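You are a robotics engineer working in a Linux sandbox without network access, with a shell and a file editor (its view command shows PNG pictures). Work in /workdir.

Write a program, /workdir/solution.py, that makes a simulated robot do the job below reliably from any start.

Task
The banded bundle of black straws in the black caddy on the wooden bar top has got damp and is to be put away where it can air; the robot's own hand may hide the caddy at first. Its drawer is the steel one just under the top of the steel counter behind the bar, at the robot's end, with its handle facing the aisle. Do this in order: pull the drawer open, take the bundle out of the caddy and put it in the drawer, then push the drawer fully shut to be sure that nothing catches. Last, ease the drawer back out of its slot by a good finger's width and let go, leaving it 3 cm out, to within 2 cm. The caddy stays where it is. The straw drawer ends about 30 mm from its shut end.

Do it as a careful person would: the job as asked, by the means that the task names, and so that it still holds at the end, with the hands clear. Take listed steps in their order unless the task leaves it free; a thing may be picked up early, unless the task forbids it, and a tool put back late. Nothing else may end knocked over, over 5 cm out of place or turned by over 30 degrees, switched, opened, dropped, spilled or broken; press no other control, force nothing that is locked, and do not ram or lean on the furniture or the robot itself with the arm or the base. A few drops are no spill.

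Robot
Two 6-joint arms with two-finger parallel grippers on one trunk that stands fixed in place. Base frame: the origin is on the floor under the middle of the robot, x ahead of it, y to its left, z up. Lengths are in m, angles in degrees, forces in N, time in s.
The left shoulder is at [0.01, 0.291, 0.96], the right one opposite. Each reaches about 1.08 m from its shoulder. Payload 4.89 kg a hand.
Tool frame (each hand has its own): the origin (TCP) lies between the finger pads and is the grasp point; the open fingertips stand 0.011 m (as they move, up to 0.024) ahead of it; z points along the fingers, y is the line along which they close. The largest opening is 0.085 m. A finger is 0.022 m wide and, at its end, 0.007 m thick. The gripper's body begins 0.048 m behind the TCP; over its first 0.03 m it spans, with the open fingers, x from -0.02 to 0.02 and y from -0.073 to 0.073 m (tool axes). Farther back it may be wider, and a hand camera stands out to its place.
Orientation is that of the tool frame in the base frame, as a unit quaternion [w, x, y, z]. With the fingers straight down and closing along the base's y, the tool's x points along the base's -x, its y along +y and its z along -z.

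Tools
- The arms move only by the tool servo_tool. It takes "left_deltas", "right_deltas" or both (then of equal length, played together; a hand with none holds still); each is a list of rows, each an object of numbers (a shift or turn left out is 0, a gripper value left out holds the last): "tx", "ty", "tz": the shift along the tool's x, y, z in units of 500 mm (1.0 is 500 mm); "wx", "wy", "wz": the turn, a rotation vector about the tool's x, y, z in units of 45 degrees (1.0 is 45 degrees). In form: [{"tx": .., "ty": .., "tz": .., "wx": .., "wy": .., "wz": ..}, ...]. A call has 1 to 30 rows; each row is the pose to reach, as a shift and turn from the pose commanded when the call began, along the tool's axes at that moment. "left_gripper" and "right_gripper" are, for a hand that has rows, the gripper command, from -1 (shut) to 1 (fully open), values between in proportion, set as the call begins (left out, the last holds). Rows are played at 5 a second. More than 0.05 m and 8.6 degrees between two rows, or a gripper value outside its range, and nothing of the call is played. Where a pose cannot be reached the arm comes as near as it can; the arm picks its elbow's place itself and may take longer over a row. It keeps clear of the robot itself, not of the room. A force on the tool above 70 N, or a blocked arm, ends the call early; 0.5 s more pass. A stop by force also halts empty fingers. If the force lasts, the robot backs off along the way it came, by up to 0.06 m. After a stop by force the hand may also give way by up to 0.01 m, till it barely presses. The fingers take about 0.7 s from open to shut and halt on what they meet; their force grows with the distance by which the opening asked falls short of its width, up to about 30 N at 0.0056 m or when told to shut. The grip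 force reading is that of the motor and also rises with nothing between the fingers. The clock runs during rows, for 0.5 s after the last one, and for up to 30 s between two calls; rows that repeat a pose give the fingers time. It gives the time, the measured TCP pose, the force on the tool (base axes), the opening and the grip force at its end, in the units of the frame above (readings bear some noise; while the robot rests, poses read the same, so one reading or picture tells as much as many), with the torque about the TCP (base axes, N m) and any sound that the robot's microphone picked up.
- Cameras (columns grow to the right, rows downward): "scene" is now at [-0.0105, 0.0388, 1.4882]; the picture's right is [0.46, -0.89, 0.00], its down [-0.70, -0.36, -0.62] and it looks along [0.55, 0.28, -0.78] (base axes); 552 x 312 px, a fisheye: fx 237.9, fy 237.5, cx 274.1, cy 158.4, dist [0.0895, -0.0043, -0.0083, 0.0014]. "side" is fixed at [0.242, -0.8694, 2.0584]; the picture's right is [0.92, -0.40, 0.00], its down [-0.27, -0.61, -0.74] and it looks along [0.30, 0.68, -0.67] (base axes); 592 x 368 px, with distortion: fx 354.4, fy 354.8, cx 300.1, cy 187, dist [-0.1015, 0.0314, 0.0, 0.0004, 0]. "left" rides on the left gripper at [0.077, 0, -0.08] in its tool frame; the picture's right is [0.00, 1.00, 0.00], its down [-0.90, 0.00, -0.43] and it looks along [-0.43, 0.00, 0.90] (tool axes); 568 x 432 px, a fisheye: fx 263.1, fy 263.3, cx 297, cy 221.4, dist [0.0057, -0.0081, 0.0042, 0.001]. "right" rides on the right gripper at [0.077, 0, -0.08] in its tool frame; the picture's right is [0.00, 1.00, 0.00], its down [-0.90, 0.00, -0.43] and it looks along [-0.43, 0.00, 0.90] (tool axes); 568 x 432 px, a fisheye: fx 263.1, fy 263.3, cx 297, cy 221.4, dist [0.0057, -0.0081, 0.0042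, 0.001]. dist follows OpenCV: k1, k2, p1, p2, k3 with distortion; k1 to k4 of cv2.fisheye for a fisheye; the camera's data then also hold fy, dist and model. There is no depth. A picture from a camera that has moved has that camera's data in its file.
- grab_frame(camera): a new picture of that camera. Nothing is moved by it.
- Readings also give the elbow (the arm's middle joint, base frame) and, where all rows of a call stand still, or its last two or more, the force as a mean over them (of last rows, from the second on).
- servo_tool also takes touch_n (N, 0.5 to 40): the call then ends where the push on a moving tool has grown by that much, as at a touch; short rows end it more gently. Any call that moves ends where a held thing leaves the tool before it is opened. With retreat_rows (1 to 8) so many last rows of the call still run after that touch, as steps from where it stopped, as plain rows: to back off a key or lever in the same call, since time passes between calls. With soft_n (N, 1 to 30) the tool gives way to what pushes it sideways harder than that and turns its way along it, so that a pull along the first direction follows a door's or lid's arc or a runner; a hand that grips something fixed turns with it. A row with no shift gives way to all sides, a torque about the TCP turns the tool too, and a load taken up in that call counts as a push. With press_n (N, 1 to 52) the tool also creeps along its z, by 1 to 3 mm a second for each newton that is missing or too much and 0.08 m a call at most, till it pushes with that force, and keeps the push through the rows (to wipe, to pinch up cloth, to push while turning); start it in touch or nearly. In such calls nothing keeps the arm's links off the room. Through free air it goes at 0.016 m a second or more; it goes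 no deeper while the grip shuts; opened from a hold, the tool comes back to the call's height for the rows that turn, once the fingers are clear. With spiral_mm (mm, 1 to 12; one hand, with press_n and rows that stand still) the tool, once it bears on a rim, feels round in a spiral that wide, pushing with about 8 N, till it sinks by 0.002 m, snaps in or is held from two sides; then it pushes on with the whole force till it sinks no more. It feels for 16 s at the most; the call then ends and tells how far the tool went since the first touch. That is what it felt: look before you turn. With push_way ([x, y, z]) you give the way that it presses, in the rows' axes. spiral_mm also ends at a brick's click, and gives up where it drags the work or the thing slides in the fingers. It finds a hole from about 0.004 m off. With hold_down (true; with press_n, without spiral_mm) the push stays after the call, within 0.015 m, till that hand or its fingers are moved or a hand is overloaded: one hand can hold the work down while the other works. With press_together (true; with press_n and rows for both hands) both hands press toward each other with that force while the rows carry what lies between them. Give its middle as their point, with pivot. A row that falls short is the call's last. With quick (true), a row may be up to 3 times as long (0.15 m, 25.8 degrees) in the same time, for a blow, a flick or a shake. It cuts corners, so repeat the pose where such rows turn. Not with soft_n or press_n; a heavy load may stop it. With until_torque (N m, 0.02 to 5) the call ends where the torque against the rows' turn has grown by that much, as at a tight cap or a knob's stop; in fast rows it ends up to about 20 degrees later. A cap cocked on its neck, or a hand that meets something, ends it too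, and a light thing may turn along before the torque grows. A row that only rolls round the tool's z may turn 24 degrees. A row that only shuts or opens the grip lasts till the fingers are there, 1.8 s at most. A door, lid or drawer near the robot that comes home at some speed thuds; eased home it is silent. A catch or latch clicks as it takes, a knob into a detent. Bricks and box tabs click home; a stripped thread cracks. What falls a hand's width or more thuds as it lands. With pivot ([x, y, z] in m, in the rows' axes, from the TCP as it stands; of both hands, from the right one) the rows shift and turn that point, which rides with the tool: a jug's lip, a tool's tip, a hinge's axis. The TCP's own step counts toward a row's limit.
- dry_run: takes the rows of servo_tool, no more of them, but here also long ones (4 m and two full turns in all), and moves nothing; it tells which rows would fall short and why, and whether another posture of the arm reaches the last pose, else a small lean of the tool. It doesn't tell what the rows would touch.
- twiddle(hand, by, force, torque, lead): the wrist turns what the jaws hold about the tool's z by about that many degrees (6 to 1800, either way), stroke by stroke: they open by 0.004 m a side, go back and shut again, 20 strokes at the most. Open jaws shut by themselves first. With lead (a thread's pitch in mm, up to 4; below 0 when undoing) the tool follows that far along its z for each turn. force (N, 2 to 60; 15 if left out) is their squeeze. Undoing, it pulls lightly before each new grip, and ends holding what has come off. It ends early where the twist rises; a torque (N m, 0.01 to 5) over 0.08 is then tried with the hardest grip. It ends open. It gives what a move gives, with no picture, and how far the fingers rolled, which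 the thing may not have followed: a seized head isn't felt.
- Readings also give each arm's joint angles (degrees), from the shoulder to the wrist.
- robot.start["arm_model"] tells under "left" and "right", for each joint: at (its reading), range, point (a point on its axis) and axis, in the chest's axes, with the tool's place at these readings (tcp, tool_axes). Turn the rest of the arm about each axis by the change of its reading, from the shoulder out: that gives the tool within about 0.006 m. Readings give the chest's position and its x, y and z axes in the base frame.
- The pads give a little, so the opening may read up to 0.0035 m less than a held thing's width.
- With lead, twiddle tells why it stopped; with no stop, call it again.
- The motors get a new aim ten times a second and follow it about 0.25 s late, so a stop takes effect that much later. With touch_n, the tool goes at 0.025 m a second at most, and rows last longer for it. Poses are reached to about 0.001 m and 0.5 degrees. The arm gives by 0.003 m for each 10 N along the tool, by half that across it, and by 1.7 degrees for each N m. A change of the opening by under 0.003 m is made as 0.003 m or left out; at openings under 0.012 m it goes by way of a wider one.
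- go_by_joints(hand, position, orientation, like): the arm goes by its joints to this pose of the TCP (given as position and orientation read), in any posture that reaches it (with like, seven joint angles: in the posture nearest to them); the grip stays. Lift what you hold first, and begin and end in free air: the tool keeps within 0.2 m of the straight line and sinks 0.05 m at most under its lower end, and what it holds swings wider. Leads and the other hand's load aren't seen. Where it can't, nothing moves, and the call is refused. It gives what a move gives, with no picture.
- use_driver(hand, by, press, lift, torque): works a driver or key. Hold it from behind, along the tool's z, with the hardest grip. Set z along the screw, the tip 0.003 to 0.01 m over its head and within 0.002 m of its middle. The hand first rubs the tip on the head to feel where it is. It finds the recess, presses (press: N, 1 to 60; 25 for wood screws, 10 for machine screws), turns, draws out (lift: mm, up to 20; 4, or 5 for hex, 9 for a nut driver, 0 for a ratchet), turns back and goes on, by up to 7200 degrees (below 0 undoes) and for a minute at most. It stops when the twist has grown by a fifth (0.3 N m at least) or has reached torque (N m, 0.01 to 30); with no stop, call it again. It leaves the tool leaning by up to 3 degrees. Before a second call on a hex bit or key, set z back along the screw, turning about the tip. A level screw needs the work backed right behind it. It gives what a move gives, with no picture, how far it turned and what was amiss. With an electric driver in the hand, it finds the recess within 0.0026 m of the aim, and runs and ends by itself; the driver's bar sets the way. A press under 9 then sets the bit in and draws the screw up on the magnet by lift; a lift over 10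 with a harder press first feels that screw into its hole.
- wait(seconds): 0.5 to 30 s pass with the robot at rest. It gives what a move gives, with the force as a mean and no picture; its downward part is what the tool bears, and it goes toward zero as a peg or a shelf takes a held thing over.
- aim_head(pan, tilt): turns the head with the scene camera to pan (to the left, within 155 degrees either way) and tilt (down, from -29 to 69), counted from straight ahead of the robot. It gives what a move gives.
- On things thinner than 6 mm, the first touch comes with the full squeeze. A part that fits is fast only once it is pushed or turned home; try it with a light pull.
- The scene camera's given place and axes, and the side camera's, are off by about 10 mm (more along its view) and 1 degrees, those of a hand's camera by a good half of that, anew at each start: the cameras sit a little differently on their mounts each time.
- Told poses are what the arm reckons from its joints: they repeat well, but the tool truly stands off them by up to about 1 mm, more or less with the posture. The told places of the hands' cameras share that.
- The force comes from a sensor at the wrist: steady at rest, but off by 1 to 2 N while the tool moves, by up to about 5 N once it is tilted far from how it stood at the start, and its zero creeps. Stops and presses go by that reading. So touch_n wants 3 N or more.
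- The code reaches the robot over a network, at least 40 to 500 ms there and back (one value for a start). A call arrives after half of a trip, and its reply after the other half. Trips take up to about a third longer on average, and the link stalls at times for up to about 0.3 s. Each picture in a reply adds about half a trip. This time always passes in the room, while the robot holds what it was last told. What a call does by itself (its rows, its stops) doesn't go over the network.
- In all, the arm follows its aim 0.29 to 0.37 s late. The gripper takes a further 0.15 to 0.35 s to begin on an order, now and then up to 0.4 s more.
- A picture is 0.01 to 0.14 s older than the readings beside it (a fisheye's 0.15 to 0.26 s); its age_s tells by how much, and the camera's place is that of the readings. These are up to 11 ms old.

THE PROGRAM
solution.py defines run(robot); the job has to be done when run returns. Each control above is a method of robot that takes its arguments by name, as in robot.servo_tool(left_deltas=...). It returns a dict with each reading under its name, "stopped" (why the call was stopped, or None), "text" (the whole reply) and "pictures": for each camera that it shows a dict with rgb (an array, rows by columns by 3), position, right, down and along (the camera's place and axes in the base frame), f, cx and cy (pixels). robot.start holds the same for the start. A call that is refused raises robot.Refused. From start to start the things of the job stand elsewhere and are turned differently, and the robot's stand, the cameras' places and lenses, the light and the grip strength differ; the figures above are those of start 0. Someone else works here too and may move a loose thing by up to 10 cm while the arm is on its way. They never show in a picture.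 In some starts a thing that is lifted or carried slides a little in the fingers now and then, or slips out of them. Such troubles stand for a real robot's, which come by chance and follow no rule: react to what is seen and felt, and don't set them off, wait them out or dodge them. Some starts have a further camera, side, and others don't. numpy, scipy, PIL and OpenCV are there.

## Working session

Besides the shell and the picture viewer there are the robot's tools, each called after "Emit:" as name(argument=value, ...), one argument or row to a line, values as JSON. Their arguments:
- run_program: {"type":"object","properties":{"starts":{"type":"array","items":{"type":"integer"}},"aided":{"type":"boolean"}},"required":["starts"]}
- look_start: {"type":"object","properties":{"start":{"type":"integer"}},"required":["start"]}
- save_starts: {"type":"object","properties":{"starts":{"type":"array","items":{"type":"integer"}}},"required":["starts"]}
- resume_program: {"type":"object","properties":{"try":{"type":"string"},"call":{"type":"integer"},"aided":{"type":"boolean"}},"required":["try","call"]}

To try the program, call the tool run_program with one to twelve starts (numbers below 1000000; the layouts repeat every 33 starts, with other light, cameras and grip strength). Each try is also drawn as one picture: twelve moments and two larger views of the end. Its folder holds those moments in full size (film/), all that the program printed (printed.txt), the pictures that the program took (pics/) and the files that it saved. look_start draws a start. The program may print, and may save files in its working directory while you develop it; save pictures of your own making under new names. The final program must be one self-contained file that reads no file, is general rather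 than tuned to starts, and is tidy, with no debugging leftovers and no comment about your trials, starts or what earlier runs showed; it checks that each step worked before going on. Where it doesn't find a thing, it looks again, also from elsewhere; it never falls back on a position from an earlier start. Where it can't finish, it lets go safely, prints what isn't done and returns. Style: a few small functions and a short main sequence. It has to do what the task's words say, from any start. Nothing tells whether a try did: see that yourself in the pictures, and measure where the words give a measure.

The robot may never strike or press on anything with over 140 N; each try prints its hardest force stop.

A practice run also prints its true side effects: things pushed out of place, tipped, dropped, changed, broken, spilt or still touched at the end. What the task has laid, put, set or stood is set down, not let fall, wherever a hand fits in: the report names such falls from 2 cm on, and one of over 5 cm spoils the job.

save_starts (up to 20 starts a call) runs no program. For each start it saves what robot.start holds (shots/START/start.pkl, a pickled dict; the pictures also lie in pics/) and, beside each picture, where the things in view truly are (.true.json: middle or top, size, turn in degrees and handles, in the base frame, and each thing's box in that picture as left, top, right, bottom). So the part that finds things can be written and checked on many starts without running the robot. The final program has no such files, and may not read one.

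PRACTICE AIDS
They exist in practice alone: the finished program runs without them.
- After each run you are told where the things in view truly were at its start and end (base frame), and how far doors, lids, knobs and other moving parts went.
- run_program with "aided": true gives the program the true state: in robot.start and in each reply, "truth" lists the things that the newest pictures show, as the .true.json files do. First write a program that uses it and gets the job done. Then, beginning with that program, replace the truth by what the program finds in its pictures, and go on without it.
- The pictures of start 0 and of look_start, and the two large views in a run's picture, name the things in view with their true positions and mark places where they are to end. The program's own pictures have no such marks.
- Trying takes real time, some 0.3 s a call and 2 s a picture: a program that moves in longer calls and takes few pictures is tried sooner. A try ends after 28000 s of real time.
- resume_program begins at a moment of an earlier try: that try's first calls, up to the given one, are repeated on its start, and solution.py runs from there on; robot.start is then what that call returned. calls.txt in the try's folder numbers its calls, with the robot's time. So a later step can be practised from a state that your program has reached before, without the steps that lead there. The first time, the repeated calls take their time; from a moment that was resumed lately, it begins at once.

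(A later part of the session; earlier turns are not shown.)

View /workdir/runs/016_start2/film.png

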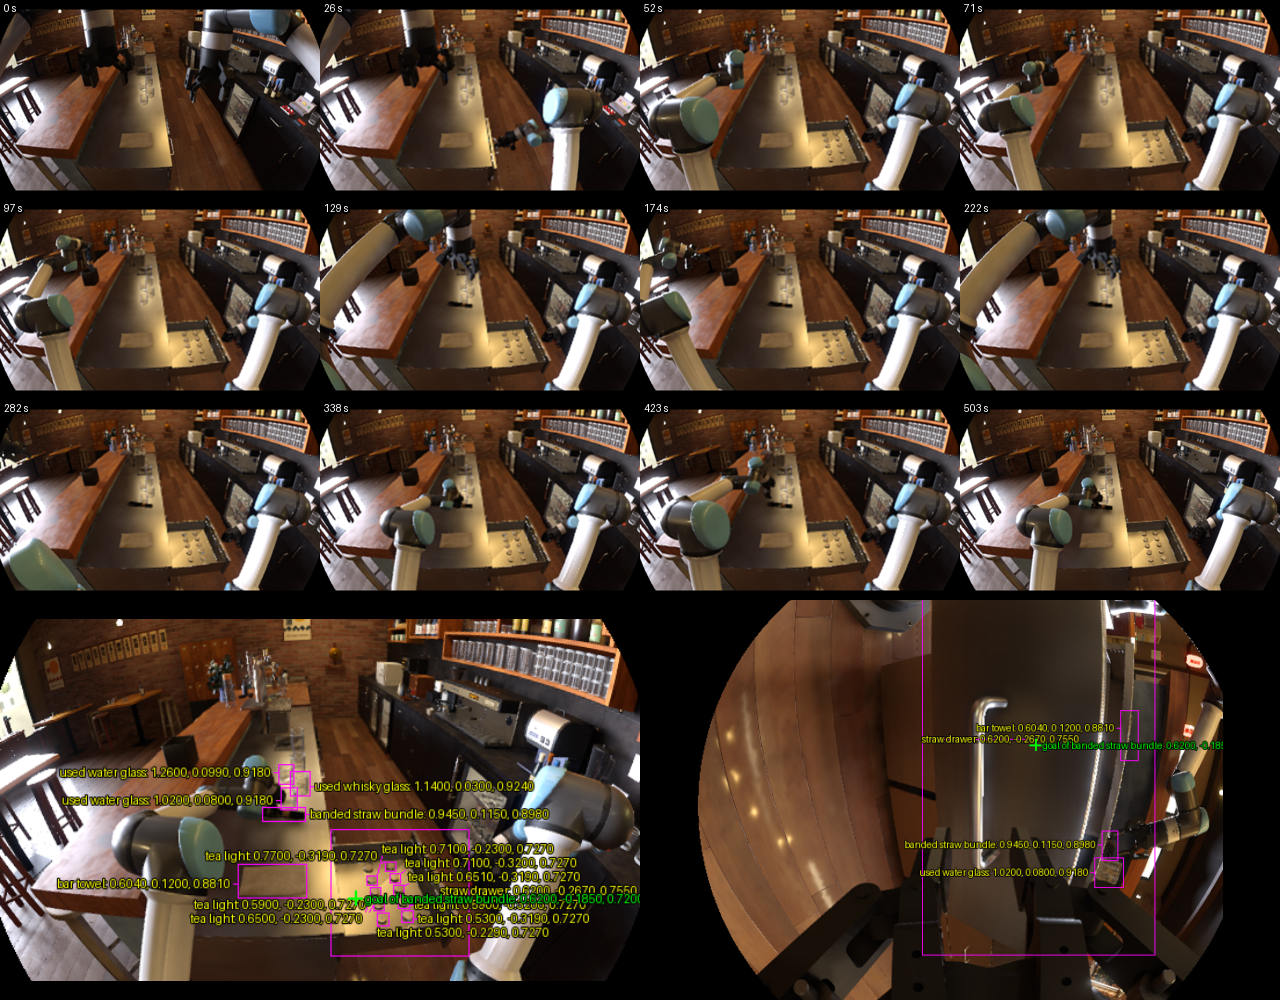

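```bash
cd /workdir/dev && wc -l main.py && cat main.py
```

```text
491 main.py
"""Put the bundle of straws away in the counter's drawer and leave the drawer 3 cm out.

The right hand works the drawer, the left hand the bundle. Things are found by fitting
their outlines to the hand cameras' pictures. Lengths are in m, angles in degrees.
"""
import cv2
import numpy as np
from scipy.ndimage import map_coordinates
from scipy.spatial.transform import Rotation

X, Y, Z = np.eye(3)
LEFT_BASE = np.array([0.06, 0.42, 0.96])

HANDLE_Z, DRAWER_Z, COUNTER_Z, BAR_Z = 0.776, 0.72, 0.88, 1.10
HANDLE_LENGTH, HANDLE_RADIUS = 0.137, 0.005
CADDY_SIZE = np.array([0.11, 0.10, 0.115])
BUNDLE_LENGTH, BUNDLE_RADIUS, BAND_OFFSET = 0.21, 0.019, 0.037
ABOVE_RIM = BAR_Z + CADDY_SIZE[2] + 0.042
WIDE_OPEN, AJAR = 0.352, 0.03


class Stuck(Exception):
    """A step of the job cannot be done."""


# Geometry and motion

def unit(v):
    return v / np.linalg.norm(v, axis=-1, keepdims=True)


def level(yaw):
    """The level direction with this bearing."""
    return np.stack([np.cos(np.radians(yaw)), np.sin(np.radians(yaw)), 0 * yaw], -1)


def bearing(v):
    return np.degrees(np.arctan2(v[1], v[0]))


def aim(yaw, tilt, roll=0):
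    """Tool axes with the fingers raised from straight down by tilt, toward the bearing yaw."""
    return Rotation.from_euler("ZYZ", [yaw, 180 - tilt, roll], degrees=True).as_matrix()


class Hand:
    """One hand, moved by poses (place, axes) in the base frame."""

    def __init__(self, robot, side):
        self.robot, self.side, self.reply = robot, side, robot.start

    def read(self, name):
        return self.reply[f"{self.side}_{name}"]

    @property
    def place(self):
        return np.array(self.read("position"))

    @property
    def axes(self):
        return Rotation.from_quat(np.roll(self.read("orientation"), -1)).as_matrix()

    def play(self, poses, **options):
        for first in range(0, len(poses), 30):
            place, back, rows = self.place, self.axes.T, []
            for p, axes in poses[first:first + 30]:
                row = np.r_[back @ (p - place) / 0.5, Rotation.from_matrix(back @ axes).as_rotvec(degrees=True) / 45]
                rows.append(dict(zip(("tx", "ty", "tz", "wx", "wy", "wz"), row.tolist())))
            self.reply = self.robot.servo_tool(**{f"{self.side}_deltas": rows}, **options)
            if self.reply["stopped"] or np.linalg.norm(self.place - p) > 0.02:
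                return

    def move(self, *way, step=0.035, **options):
        """Go through the poses in straight lines; tell whether the last was reached."""
        poses = [(self.place, self.axes)]
        for place, axes in way:
            p, r = poses[-1]
            spin = Rotation.from_matrix(r.T @ axes).as_rotvec()
            count = int(max(np.linalg.norm(place - p) / step, np.linalg.norm(spin) / 0.12)) + 1
            poses += [(p + s * (place - p), r @ Rotation.from_rotvec(s * spin).as_matrix())
                      for s in np.arange(1, count + 1) / count]
        self.play(poses[1:], **options)
        return np.linalg.norm(self.place - place) < 0.008 and np.abs(self.axes - axes).max() < 0.1

    def shift(self, by, **options):
        return self.move((self.place + by, self.axes), **options)

    def back_off(self, distance):
        self.shift(-distance * self.axes[:, 2], step=0.02)

    def grip(self, opening, **options):
        options[f"{self.side}_gripper"] = float(np.clip(opening / 0.085 * 2 - 1, -1, 1))
        self.play([(self.place, self.axes)] * 5, **options)

    def look(self, target, axes, distance=0):
        """A picture taken with the fingers that far short of the target, or as near as the arm gets."""
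        if not self.move((target - distance * axes[:, 2], axes)) and self.reply["stopped"]:
            raise Stuck(f"the {self.side} arm met something")
        return self.robot.grab_frame(camera=self.side)["pictures"][self.side]


class Counter:
    """The counter's frame, taken from the drawer's handle and the way it was pulled."""

    def __init__(self, handle, shut, opened):
        self.handle, self.shut = handle, shut
        self.inward = unit((shut - opened) * [1, 1, 0])
        self.yaw = bearing(self.inward) - 90

    def at(self, along, inward, z):
        return self.shut * [1, 1, 0] + along * level(self.yaw) + inward * self.inward + z * Z

    def depth(self, place):
        return (place - self.shut) @ self.inward


# Seeing

def shaded(picture, colour=0, fill=1):
    """Add the log brightness of one colour, with bright gaps up to fill pixels wide closed."""
    image = cv2.GaussianBlur(np.log(picture["rgb"][..., colour].astype(np.float32) + 12), (0, 0), 0.7)
    return dict(picture, shade=cv2.morphologyEx(image, cv2.MORPH_OPEN, np.ones((fill, fill))))


def shade(view, points):
    """The brightness that the fisheye shows at the points; NaN off the picture and by the fingers."""
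    x, y, z = ((points - view["position"]) @ view[axis] for axis in ("right", "down", "along"))
    r = np.hypot(x, y) + 1e-9
    angle = np.arctan2(r, z)
    scale = angle * np.polyval([*view["dist"][::-1], 1], angle ** 2) / r
    pixels = [view["cy"] + view["fy"] * scale * y, view["cx"] + view["f"] * scale * x]
    values = map_coordinates(view["shade"], pixels, order=1, cval=np.nan)
    return np.where((angle < 1.05) & (scale * y < 0.15), values, np.nan)


def contrast(view, inner, outer):
    return np.tanh(np.nan_to_num(shade(view, outer) - shade(view, inner)) / 0.6)


def rod_score(view, middle, axis, length, radius, blur, sign=1):
    """How well dark rods (bright ones with sign -1) show both edges and stop at their ends, up to 1."""
    along = np.array([-1.35, -1.15, *np.linspace(-0.88, 0.88, 9), 1.15, 1.35])
    line = middle[:, None] + along[:, None] * length / 2 * axis[:, None]
    side = unit(np.cross(axis, middle - view["position"]))[:, None]
    a, b = (sign * contrast(view, line + s * (radius - blur), line + s * (radius + blur)) for s in (side, -side))
    both, within = np.minimum(a, b), np.abs(along) < 1
    return ((both + (a + b) / 2)[:, within].mean(1) - both[:, ~within].clip(0).mean(1)) / 2


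def handle_score(view, g, blur):
    """Guesses g: rows of x, y, z, yaw."""
    return rod_score(view, g[:, :3], level(g[:, 3]), HANDLE_LENGTH, HANDLE_RADIUS, blur, -1)


def caddy_score(view, g, blur):
    """Guesses g: rows of x, y, z, yaw."""
    edges = np.array([np.roll([t, a, b], k) for t in (-0.7, -0.25, 0.25, 0.7)
                      for a in (-1, 1) for b in (-1, 1) for k in range(3)])
    axes = np.stack([level(g[:, 3]), level(g[:, 3] + 90), np.tile(Z, (len(g), 1))], 1)
    inner, outer = (g[:, None, :3] + (edges * (CADDY_SIZE / 2 + m)) @ axes for m in (-blur, blur))
    return contrast(view, inner, outer).mean(1)


def standing_score(view, g, blur):
    """Guesses g for the part of the bundle above the caddy: rows of x, y, z and the lean to x and y."""
    axis = unit(np.c_[g[:, 3:], np.ones(len(g))])
    return rod_score(view, g[:, :3], axis, 0.08, BUNDLE_RADIUS, blur) - 0.2 * np.hypot(g[:, 3], g[:, 4])


def bundle_pose(g):
    """Middles and axes of bundles from rows of x, y, the height of what they rest on, yaw, pitch."""
    up, flat = np.sin(np.radians(g[..., 4:])), np.cos(np.radians(g[..., 4:]))
    middle = g[..., :3] + (np.abs(up) * BUNDLE_LENGTH / 2 + flat * BUNDLE_RADIUS) * Z
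    return middle, flat * level(g[..., 3]) + up * Z


def bundle_score(view, g, blur):
    """Guesses g as for bundle_pose: a dark rod with a light band between its middle and its end."""
    middle, axis = bundle_pose(g)
    band = middle + BAND_OFFSET * axis + 0.8 * BUNDLE_RADIUS * unit(view["position"] - middle)
    banded = np.minimum(contrast(view, band - 0.032 * axis, band), contrast(view, band + 0.032 * axis, band))
    propped = np.abs(np.sin(np.radians(2 * g[:, 4])))
    return 0.65 * rod_score(view, middle, axis, BUNDLE_LENGTH, BUNDLE_RADIUS, blur) + 0.35 * banded - 0.1 * propped


def fit(score, views, blur, centre, span, step, rounds=3):
    """The best guess within span of centre, by ever finer grids, and its score in each view."""
    centre, span, step = (np.array(v, float) for v in (centre, span, step))
    for _ in range(rounds):
        ticks = [c + s * np.arange(-n, n + 1) for c, s, n in zip(centre, step, np.round(span / step))]
        grid = np.stack(np.meshgrid(*ticks), -1).reshape(-1, len(ticks))
        parts = np.array_split(grid, len(grid) // 10000 + 1)
        scores = np.array([np.concatenate([score(view, part, blur) for part in parts]) for view in views])
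        best = scores.sum(0).argmax()
        centre, span, step = grid[best], np.minimum(span, step), step / 2
    return centre, scores[:, best]


# The drawer

def handle_axes(yaw, dip):
    """Tool axes that face the counter, dip below level, and close across the handle."""
    return Rotation.from_euler("ZXY", [yaw, 90 - dip, 180], degrees=True).as_matrix()


def find_handle(hand):
    """Look at the counter's front from the aisle until two views agree on the handle."""
    views = []
    for place, dip in (([0.58, -0.42, 1.2], 50), ([0.68, -0.45, 0.98], 25),
                       ([0.5, -0.4, 1.05], 35), ([0.8, -0.4, 1.1], 45)):
        views.append(shaded(hand.look(np.array(place), handle_axes(0, dip)), colour=2))
        if len(views) > 1:
            handle, scores = fit(handle_score, views[-2:], 0.005, [0.65, 0, HANDLE_Z, 0],
                                 [0.3, 0.3, 0.015, 10], [0.015, 0.005, 0.005, 10])
            if scores.min() > 0.5:
                return handle
    raise Stuck("the drawer's handle was not found")


def measure_handle(hand, guess):
    """The handle's x, y, z and yaw from two close views."""
    for aside in (0.035, 0, 0.06):
        target = guess[:3] + aside * level(guess[3])
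        views = [shaded(hand.look(target, handle_axes(guess[3], dip), distance), colour=2)
                 for dip, distance in ((15, 0.15), (45, 0.1))]
        handle, scores = fit(handle_score, views, 0.005, guess, [0.025, 0.04, 0.015, 8], [0.005, 0.003, 0.003, 4])
        if scores.min() > 0.5:
            return handle
    raise Stuck("the drawer's handle was not seen from close by")


def holds_handle(hand):
    return 0.006 < hand.read("opening") < 0.015


def take_handle(hand, handle):
    """Feel for the drawer's front with the fingers round the handle, then shut them."""
    axes = handle_axes(handle[3], 35)
    ahead = axes[:, 2]
    hand.grip(0.038)
    if hand.move((handle[:3] - 0.08 * ahead, axes), (handle[:3] - 0.04 * ahead, axes)):
        hand.shift(0.06 * ahead, touch_n=5)
        hand.back_off(0.004)
        hand.grip(0, soft_n=3)
    return holds_handle(hand)


def release_handle(hand):
    hand.grip(0.03)
    hand.back_off(0.08)


def open_drawer(hand):
    """Pull the drawer wide open and keep hold of it."""
    handle = find_handle(hand)
    for _ in range(3):
        handle = measure_handle(hand, handle)
        if take_handle(hand, handle):
            shut, outward = hand.place, level(handle[3] - 90)
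            hand.shift(0.03 * outward, step=0.004)
            if holds_handle(hand):
                hand.shift((WIDE_OPEN - (hand.place - shut) @ outward) * outward, step=0.015, soft_n=6)
                if holds_handle(hand) and np.linalg.norm(hand.place - shut) > WIDE_OPEN - 0.02:
                    return Counter(handle, shut, hand.place)
                raise Stuck("the drawer did not open far enough")
        release_handle(hand)
    raise Stuck("the fingers got no hold on the handle")


def shut_drawer(hand, counter):
    """Push the drawer in, the last bit slowly, until it bears where it began."""
    hand.shift((-0.02 - counter.depth(hand.place)) * counter.inward, step=0.005, touch_n=15)
    for force in (20, 35):
        hand.shift((0.012 - counter.depth(hand.place)) * counter.inward, step=0.001, touch_n=force)
        if holds_handle(hand) and counter.depth(hand.place) > -0.003:
            return
    raise Stuck("the drawer does not shut")


def ease_out(hand, counter):
    """Draw the shut drawer out by AJAR, let go, and measure that it stays there."""
    out = 0
    for _ in range(3):
        hand.shift((out - AJAR) * counter.inward, step=0.003)
        release_handle(hand)
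        handle = measure_handle(hand, counter.handle - np.r_[AJAR * counter.inward, 0])
        out = (counter.handle - handle)[:3] @ counter.inward
        if abs(out - AJAR) < 0.012:
            return
        if not take_handle(hand, handle):
            break
    raise Stuck(f"the drawer stands {100 * out:.1f} cm out")


# The bundle

def to_lookout(hand, counter):
    """Bring the empty hand high over the counter, its wrist unwound, and open it."""
    risen = np.r_[hand.place[:2], max(hand.place[2], 1.05)]
    hand.move((risen, hand.axes), (counter.at(-0.1, 0.15, 1.35), aim(counter.yaw, 20, 45)))
    hand.grip(0.085)


def find_clear_strip(hand, counter):
    """How far inward the barest strip of the open drawer's floor lies."""
    view = shaded(hand.look(counter.at(-0.12, -0.03, 1.12), aim(counter.yaw - 20, 0)))
    inwards = np.arange(-0.25, -0.01, 0.002)
    floor = shade(view, np.array([[counter.at(a, i, DRAWER_Z) for a in np.arange(-0.13, 0.13, 0.002)] for i in inwards]))
    clutter = np.nan_to_num(np.hypot(*np.gradient(floor)), nan=1).mean(1)
    return inwards[16 + np.convolve(clutter, np.ones(33), "valid").argmin()]


def find_caddy(hand, counter):
    """The caddy's x, y, z and yaw, seen along the bar top; None if no view shows it."""
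    middle = counter.at(0.25, 0.66, BAR_Z + CADDY_SIZE[2] / 2)
    for along, inward, side in ((-0.15, 0.64, 0), (0, 0.4, 30), (-0.1, 0.75, -15)):
        views = [shaded(hand.look(counter.at(along, inward, 1.48), aim(counter.yaw + side, 45)))]
        caddy, _ = fit(caddy_score, views, 0.012, [*middle, counter.yaw], [0.45, 0.22, 0, 30], [0.012, 0.012, 1, 30], 1)
        caddy, scores = fit(caddy_score, views, 0.005, caddy, [0.05, 0.03, 0, 45], [0.005, 0.005, 1, 15])
        if scores[0] > 0.45:
            return caddy
    return None


def grip_gently(hand):
    """Feel for the bundle's width, then tighten from a light touch; jaws that run into straws crack them.

    The jaws make no step under 3 mm, so they open again before each narrower try.
    """
    width = 2 * BUNDLE_RADIUS + 0.005
    while width > 0.03:
        asked = width - 0.0009
        hand.grip(asked + 0.005)
        hand.grip(asked)
        width = min(hand.read("opening"), width - 0.0003)
        if hand.read("gripper_force") > 0.6 or hand.read("opening") > asked + 0.0007:
            width = hand.read("opening")
            for margin in (0.005, -0.0002, -0.0033):
                hand.grip(width + margin)
            if hand.read("gripper_force") > 3:
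                return True
            width = hand.read("opening")
    return False


def holds_bundle(hand):
    return hand.read("gripper_force") > 2.5


def carry(hand, place, axes, step):
    """Move with the bundle, tightening a grip that slackens; tell whether it is still held."""
    arrived = hand.move((place, axes), step=step)
    if not holds_bundle(hand):
        hand.grip(hand.read("opening") - 0.004)
        return holds_bundle(hand) and carry(hand, place, axes, step)
    if not arrived:
        raise Stuck("the arm cannot carry the bundle to the drawer")
    return True


def take_from_caddy(hand, counter, swing):
    """Lift the bundle out of the caddy. Gives the tilt and roll that lay it flat, or None."""
    to_lookout(hand, counter)
    caddy = find_caddy(hand, counter)
    if caddy is None:
        return None
    above = np.r_[caddy[:2], ABOVE_RIM]
    yaw = bearing(above - LEFT_BASE) - 5
    views = [shaded(hand.look(above, aim(yaw + side + swing, tilt), distance), fill=9)
             for side, tilt, distance in ((-20, 55, 0.19), (35, 72, 0.15), (0, 75, 0.15))]
    rod, _ = fit(standing_score, views, 0.005, [*above, 0, 0], [0.068, 0.068, 0, 0.6, 0.6], [0.004, 0.004, 1, 0.15, 0.15], 1)
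    rod, scores = fit(standing_score, views, 0.004, rod, [0.008, 0.008, 0, 0.15, 0.15], [0.002, 0.002, 1, 0.05, 0.05])
    if np.median(scores) < 0.4:
        return None
    lean = np.degrees(np.arctan(rod[3:] @ level(yaw - 90)[:2]))
    axes = aim(yaw, 75, lean if abs(lean) > 10 else 0)
    last_look = shaded(hand.look(rod[:3], axes, 0.07), fill=15)
    if fit(standing_score, [last_look], 0.004, rod, [0.004, 0.004, 0, 0, 0], [0.002, 0.002, 1, 1, 1])[1][0] < 0.3:
        return None
    if hand.move((rod[:3] - 0.004 * axes[:, 2], axes), step=0.015) and grip_gently(hand):
        off_wall = np.clip(above - rod[:3], -0.012, 0.012)
        return (15, 180) if carry(hand, hand.place + off_wall + 0.15 * Z, axes, 0.015) else None
    hand.grip(0.085)
    hand.back_off(0.1)
    return None


def axes_for_fallen(counter, middle, axis):
    """Tool axes across the bundle, from above, leaning so as to reach it and to keep off the furniture."""
    away = (middle - LEFT_BASE) * [1, 1, 0]
    lean = np.clip(4 * (np.linalg.norm(away) - 0.8), abs(axis[2]), 1) * unit(away)
    if middle[2] < COUNTER_Z:
        lean += 2.5 * (middle - counter.at(0, -0.14, middle[2]))
    elif middle[2] < BAR_Z:
        lean += 4.5 * max(counter.depth(middle) - 0.23, 0) * counter.inward
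    ahead = unit(lean - Z)
    across = unit(np.cross(axis * np.sign(axis @ (unit(away) + Z)), ahead))
    return np.c_[np.cross(across, ahead), across, ahead]


def find_fallen(hand, counter, swing):
    """Search the counter, the drawer and the bar top for the bundle. Gives its middle and axis, or None."""
    for along, inward, height, span in ((0.1, 0.22, COUNTER_Z, [0.32, 0.2]), (0, -0.12, DRAWER_Z, [0.16, 0.16]),
                                        (0.15, 0.65, BAR_Z, [0.4, 0.18])):
        to_lookout(hand, counter)
        area = counter.at(along, inward, height)
        views = [shaded(hand.look(area, aim(counter.yaw + swing, 15), 0.42), fill=2)]
        guess, scores = fit(bundle_score, views, 0.011, [*area, 0, 0], [*span, 0, 180, 90], [0.01, 0.01, 1, 10, 90], 1)
        if scores[0] > 0.45:
            middle, axis = bundle_pose(guess)
            views.append(shaded(hand.look(middle, axes_for_fallen(counter, middle, axis), 0.22), fill=4))
            guess, scores = fit(bundle_score, views, 0.006, guess, [0.048, 0.048, 0, 18, 48], [0.006, 0.006, 1, 6, 12])
            if scores[1] > 0.5:
                return bundle_pose(guess)
    return None


def take_fallen(hand, counter, swing):
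    """Pick the bundle up where it has fallen. Gives the tilt and roll that lay it flat, or None."""
    found = find_fallen(hand, counter, swing)
    if found is None:
        return None
    middle, axis = found
    axes = axes_for_fallen(counter, middle, axis)
    ahead = axes[:, 2]
    hand.grip(0.06)
    if hand.move((middle - 0.2 * ahead, axes)):
        hand.shift(0.205 * ahead, step=0.004, touch_n=4)
        hand.back_off(0.003)
        if (middle - hand.place) @ ahead < 0.025 and grip_gently(hand):
            slant = np.degrees(np.arcsin(abs(axis @ ahead)))
            hold = (min(slant, 15), 180 if abs(axis[2]) > 0.7 else 0)
            return hold if carry(hand, middle - 0.2 * ahead, axes, 0.015) else None
        hand.grip(0.06)
        hand.move((middle - 0.2 * ahead, axes))
    return None


def set_down(hand):
    """Lower the bundle until it bears, let go and rise."""
    hand.move((np.r_[hand.place[:2], DRAWER_Z], hand.axes), step=0.003, touch_n=4)
    hand.grip(0.056)
    hand.shift(0.25 * Z)


def lay_in_drawer(hand, counter, strip, tilt, roll):
    """Carry the bundle over the counter and lay it along the strip; tell whether it is seen lying there."""
    flat = aim(counter.yaw, tilt, roll)
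    way = [(counter.at(0, 0.13, 1.04), aim(counter.yaw, 20, roll / 2), 0.03),
           (counter.at(-0.05, strip, 1), flat, 0.03), (counter.at(-0.05, strip, DRAWER_Z + 0.08), flat, 0.015)]
    if hand.place[2] > BAR_Z + 0.1:
        way.insert(0, (counter.at(0.03, 0.24, 1.35), aim(counter.yaw - 10, 50), 0.03))
    if not all(carry(hand, *leg) for leg in way):
        return False
    set_down(hand)
    views = [shaded(hand.look(hand.place, hand.axes), fill=3)]
    laid = [*counter.at(-0.02, strip, DRAWER_Z), 0, 0]
    return fit(bundle_score, views, 0.006, laid, [0.08, 0.05, 0, 180, 0], [0.008, 0.004, 1, 5, 1])[1][0] > 0.5


def stow_bundle(hand, counter):
    """Take the bundle from the caddy, or from where it has fallen, until it lies in the drawer."""
    strip = find_clear_strip(hand, counter)
    for swing in (0, -12, 12, 0, -12):
        hold = take_from_caddy(hand, counter, swing) or take_fallen(hand, counter, swing)
        if hold and lay_in_drawer(hand, counter, strip, *hold):
            return
    raise Stuck("the bundle could not be found and held")


def let_go(left, right):
    if holds_bundle(left):
        set_down(left)
    if right.read("opening") < 0.02:
        release_handle(right)


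def run(robot):
    left, right = Hand(robot, "left"), Hand(robot, "right")
    to_do = ["open the drawer", "put the bundle in it", "push it shut", "leave it 3 cm out"]
    try:
        counter = open_drawer(right)
        to_do.pop(0)
        stow_bundle(left, counter)
        to_do.pop(0)
        shut_drawer(right, counter)
        to_do.pop(0)
        ease_out(right, counter)
    except (Stuck, robot.Refused) as trouble:
        print(f"Stopped: {trouble}. Not done: {', '.join(to_do)}.")
        let_go(left, right)
```

```bash
cd /workdir/dev && cat wrap.py mkdrop.py resume.py show.py
```

```text
# ---- development wrapper
import pickle, traceback, time
_LOG = open("log.txt", "w")
np.set_printoptions(precision=4, suppress=True, linewidth=200)
def note(*a): print("#", *a, file=_LOG, flush=True)
_fit = fit
def fit(score, views, blur, *a, **k):
    t = time.process_time(); r = _fit(score, views, blur, *a, **k); note(score.__name__, blur, r[0], r[1].round(2), f"{time.process_time()-t:.1f}s"); return r
_strip = find_clear_strip
def find_clear_strip(*a):
    r = _strip(*a); note("strip", r); return r
class _Spy:
    def __init__(s, robot):
        s.r, s.start, s.Refused, s.n, s.last, s.rows = robot, robot.start, robot.Refused, 0, robot.start, 0
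        s.drop = DROP(robot.start) if "DROP" in globals() else None
    def __getattr__(s, name):
        def call(**kw):
            if s.drop is not None and name == "servo_tool" and "left_deltas" in kw and "left_gripper" not in kw and s.last["left_gripper_force"] > 2.5:
                rows = kw["left_deltas"]; k = s.drop - s.rows; s.rows += len(rows)
                if k <= len(rows):
                    s.drop = None; op = s.last["left_opening"]; note("TEST DROP")
                    call(**dict(kw, left_deltas=rows[:max(k, 1)]))
                    return dict(call(left_deltas=[{}] * 4, left_gripper=(op + 0.008) / 0.085 * 2 - 1), stopped="stopped: the held thing left the tool")
            n = getattr(s.r, name)(**kw); s.n += 1
            if "left_opening" in n: s.last = n
            T = {t["name"]: t for t in n.get("truth", []) if "centre" in t}
            b = T.get("banded straw bundle", {}); d = T.get("straw drawer", {})
            if name == "grab_frame":
                cam = kw["camera"]; pickle.dump(dict(pic=n["pictures"][cam], truth=n.get("truth")), open(f"v{s.n:03d}_{cam}.pkl", "wb"))
                print(s.n, "look", cam, f"B={b.get('centre')} tilt={b.get('tilt')} yaw={b.get('yaw')}" if b and cam == "left" else "", file=_LOG)
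            else:
                h = "right" if "right_deltas" in kw else "left"
                o = {k: round((v + 1) / 2 * 0.085, 4) if "gripper" in k else v for k, v in kw.items() if "deltas" not in k}
                print(s.n, h[0].upper(), f"t={n['clock']:.0f}", len(kw.get(h + "_deltas", [])), str(o).replace("'", "").replace(h + "_gripper", "g") if o else "", f"p={n[h+'_position']} op={n[h+'_opening']} gf={n[h+'_gripper_force']} F={n[h+'_force']} q={n[h+'_joint angles']} B={b.get('centre')} tilt={b.get('tilt')} yaw={b.get('yaw')} dr={d.get('now')}", ("STOP " + n["stopped"][8:90]) if n["stopped"] else "", ("HEARD " + str(n["heard"])) if "heard" in n else "", file=_LOG, flush=True)
            return n
        return call
_run = run
def run(robot):
    try: _run(_Spy(robot))
    except Exception:
        traceback.print_exc(file=_LOG); print(traceback.format_exc()[-300:])
import sys,pickle
pairs=[a.split(':') for a in sys.argv[1:]]
T=[(pickle.load(open(f'../shots/{k}/start.pkl','rb')),int(n)) for k,n in pairs]
T=[(S['left_position']+S['right_position'],n) for S,n in T]
open('../solution.py','w').write(open('main.py').read()+open('wrap.py').read()+f"\nDROP = lambda S: min({T}, key=lambda t: np.abs(np.array(t[0]) - (list(S['left_position']) + list(S['right_position']))).sum())[1]\n")

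def open_drawer(hand):
    shut = hand.place + 0.352 * Y
    return Counter(np.r_[shut, 0], shut, hand.place)
find_clear_strip = lambda *a: -0.044
import sys,re
for d in sys.argv[1:]:
    print('==',d); prev=''
    for l in open(d+'/log.txt'):
        l=l.rstrip()
        if re.match(r'# (handle|caddy_score 0.012|standing_score 0.005)',l) or ' R t=' in l or 'look right' in l or 'look left' in l: continue
        if '{g: ' in l and 'HEARD' not in l and 'STOP' not in l: prev=l; continue
        if prev: print('   ',re.sub(r' (p|F|q)=\[.*?\]','',prev)[:110]); prev=''
        if l.startswith('#') or 'STOP' in l or 'HEARD' in l or not re.match(r'\d',l): print(re.sub(r' (F|q)=\[.*?\]| dr=\S+','',l).replace('the force on the tool ','')[:190])
```

```bash
cd /workdir/dev && cat main.py wrap.py > ../solution.py
```

```text
(no output)
```

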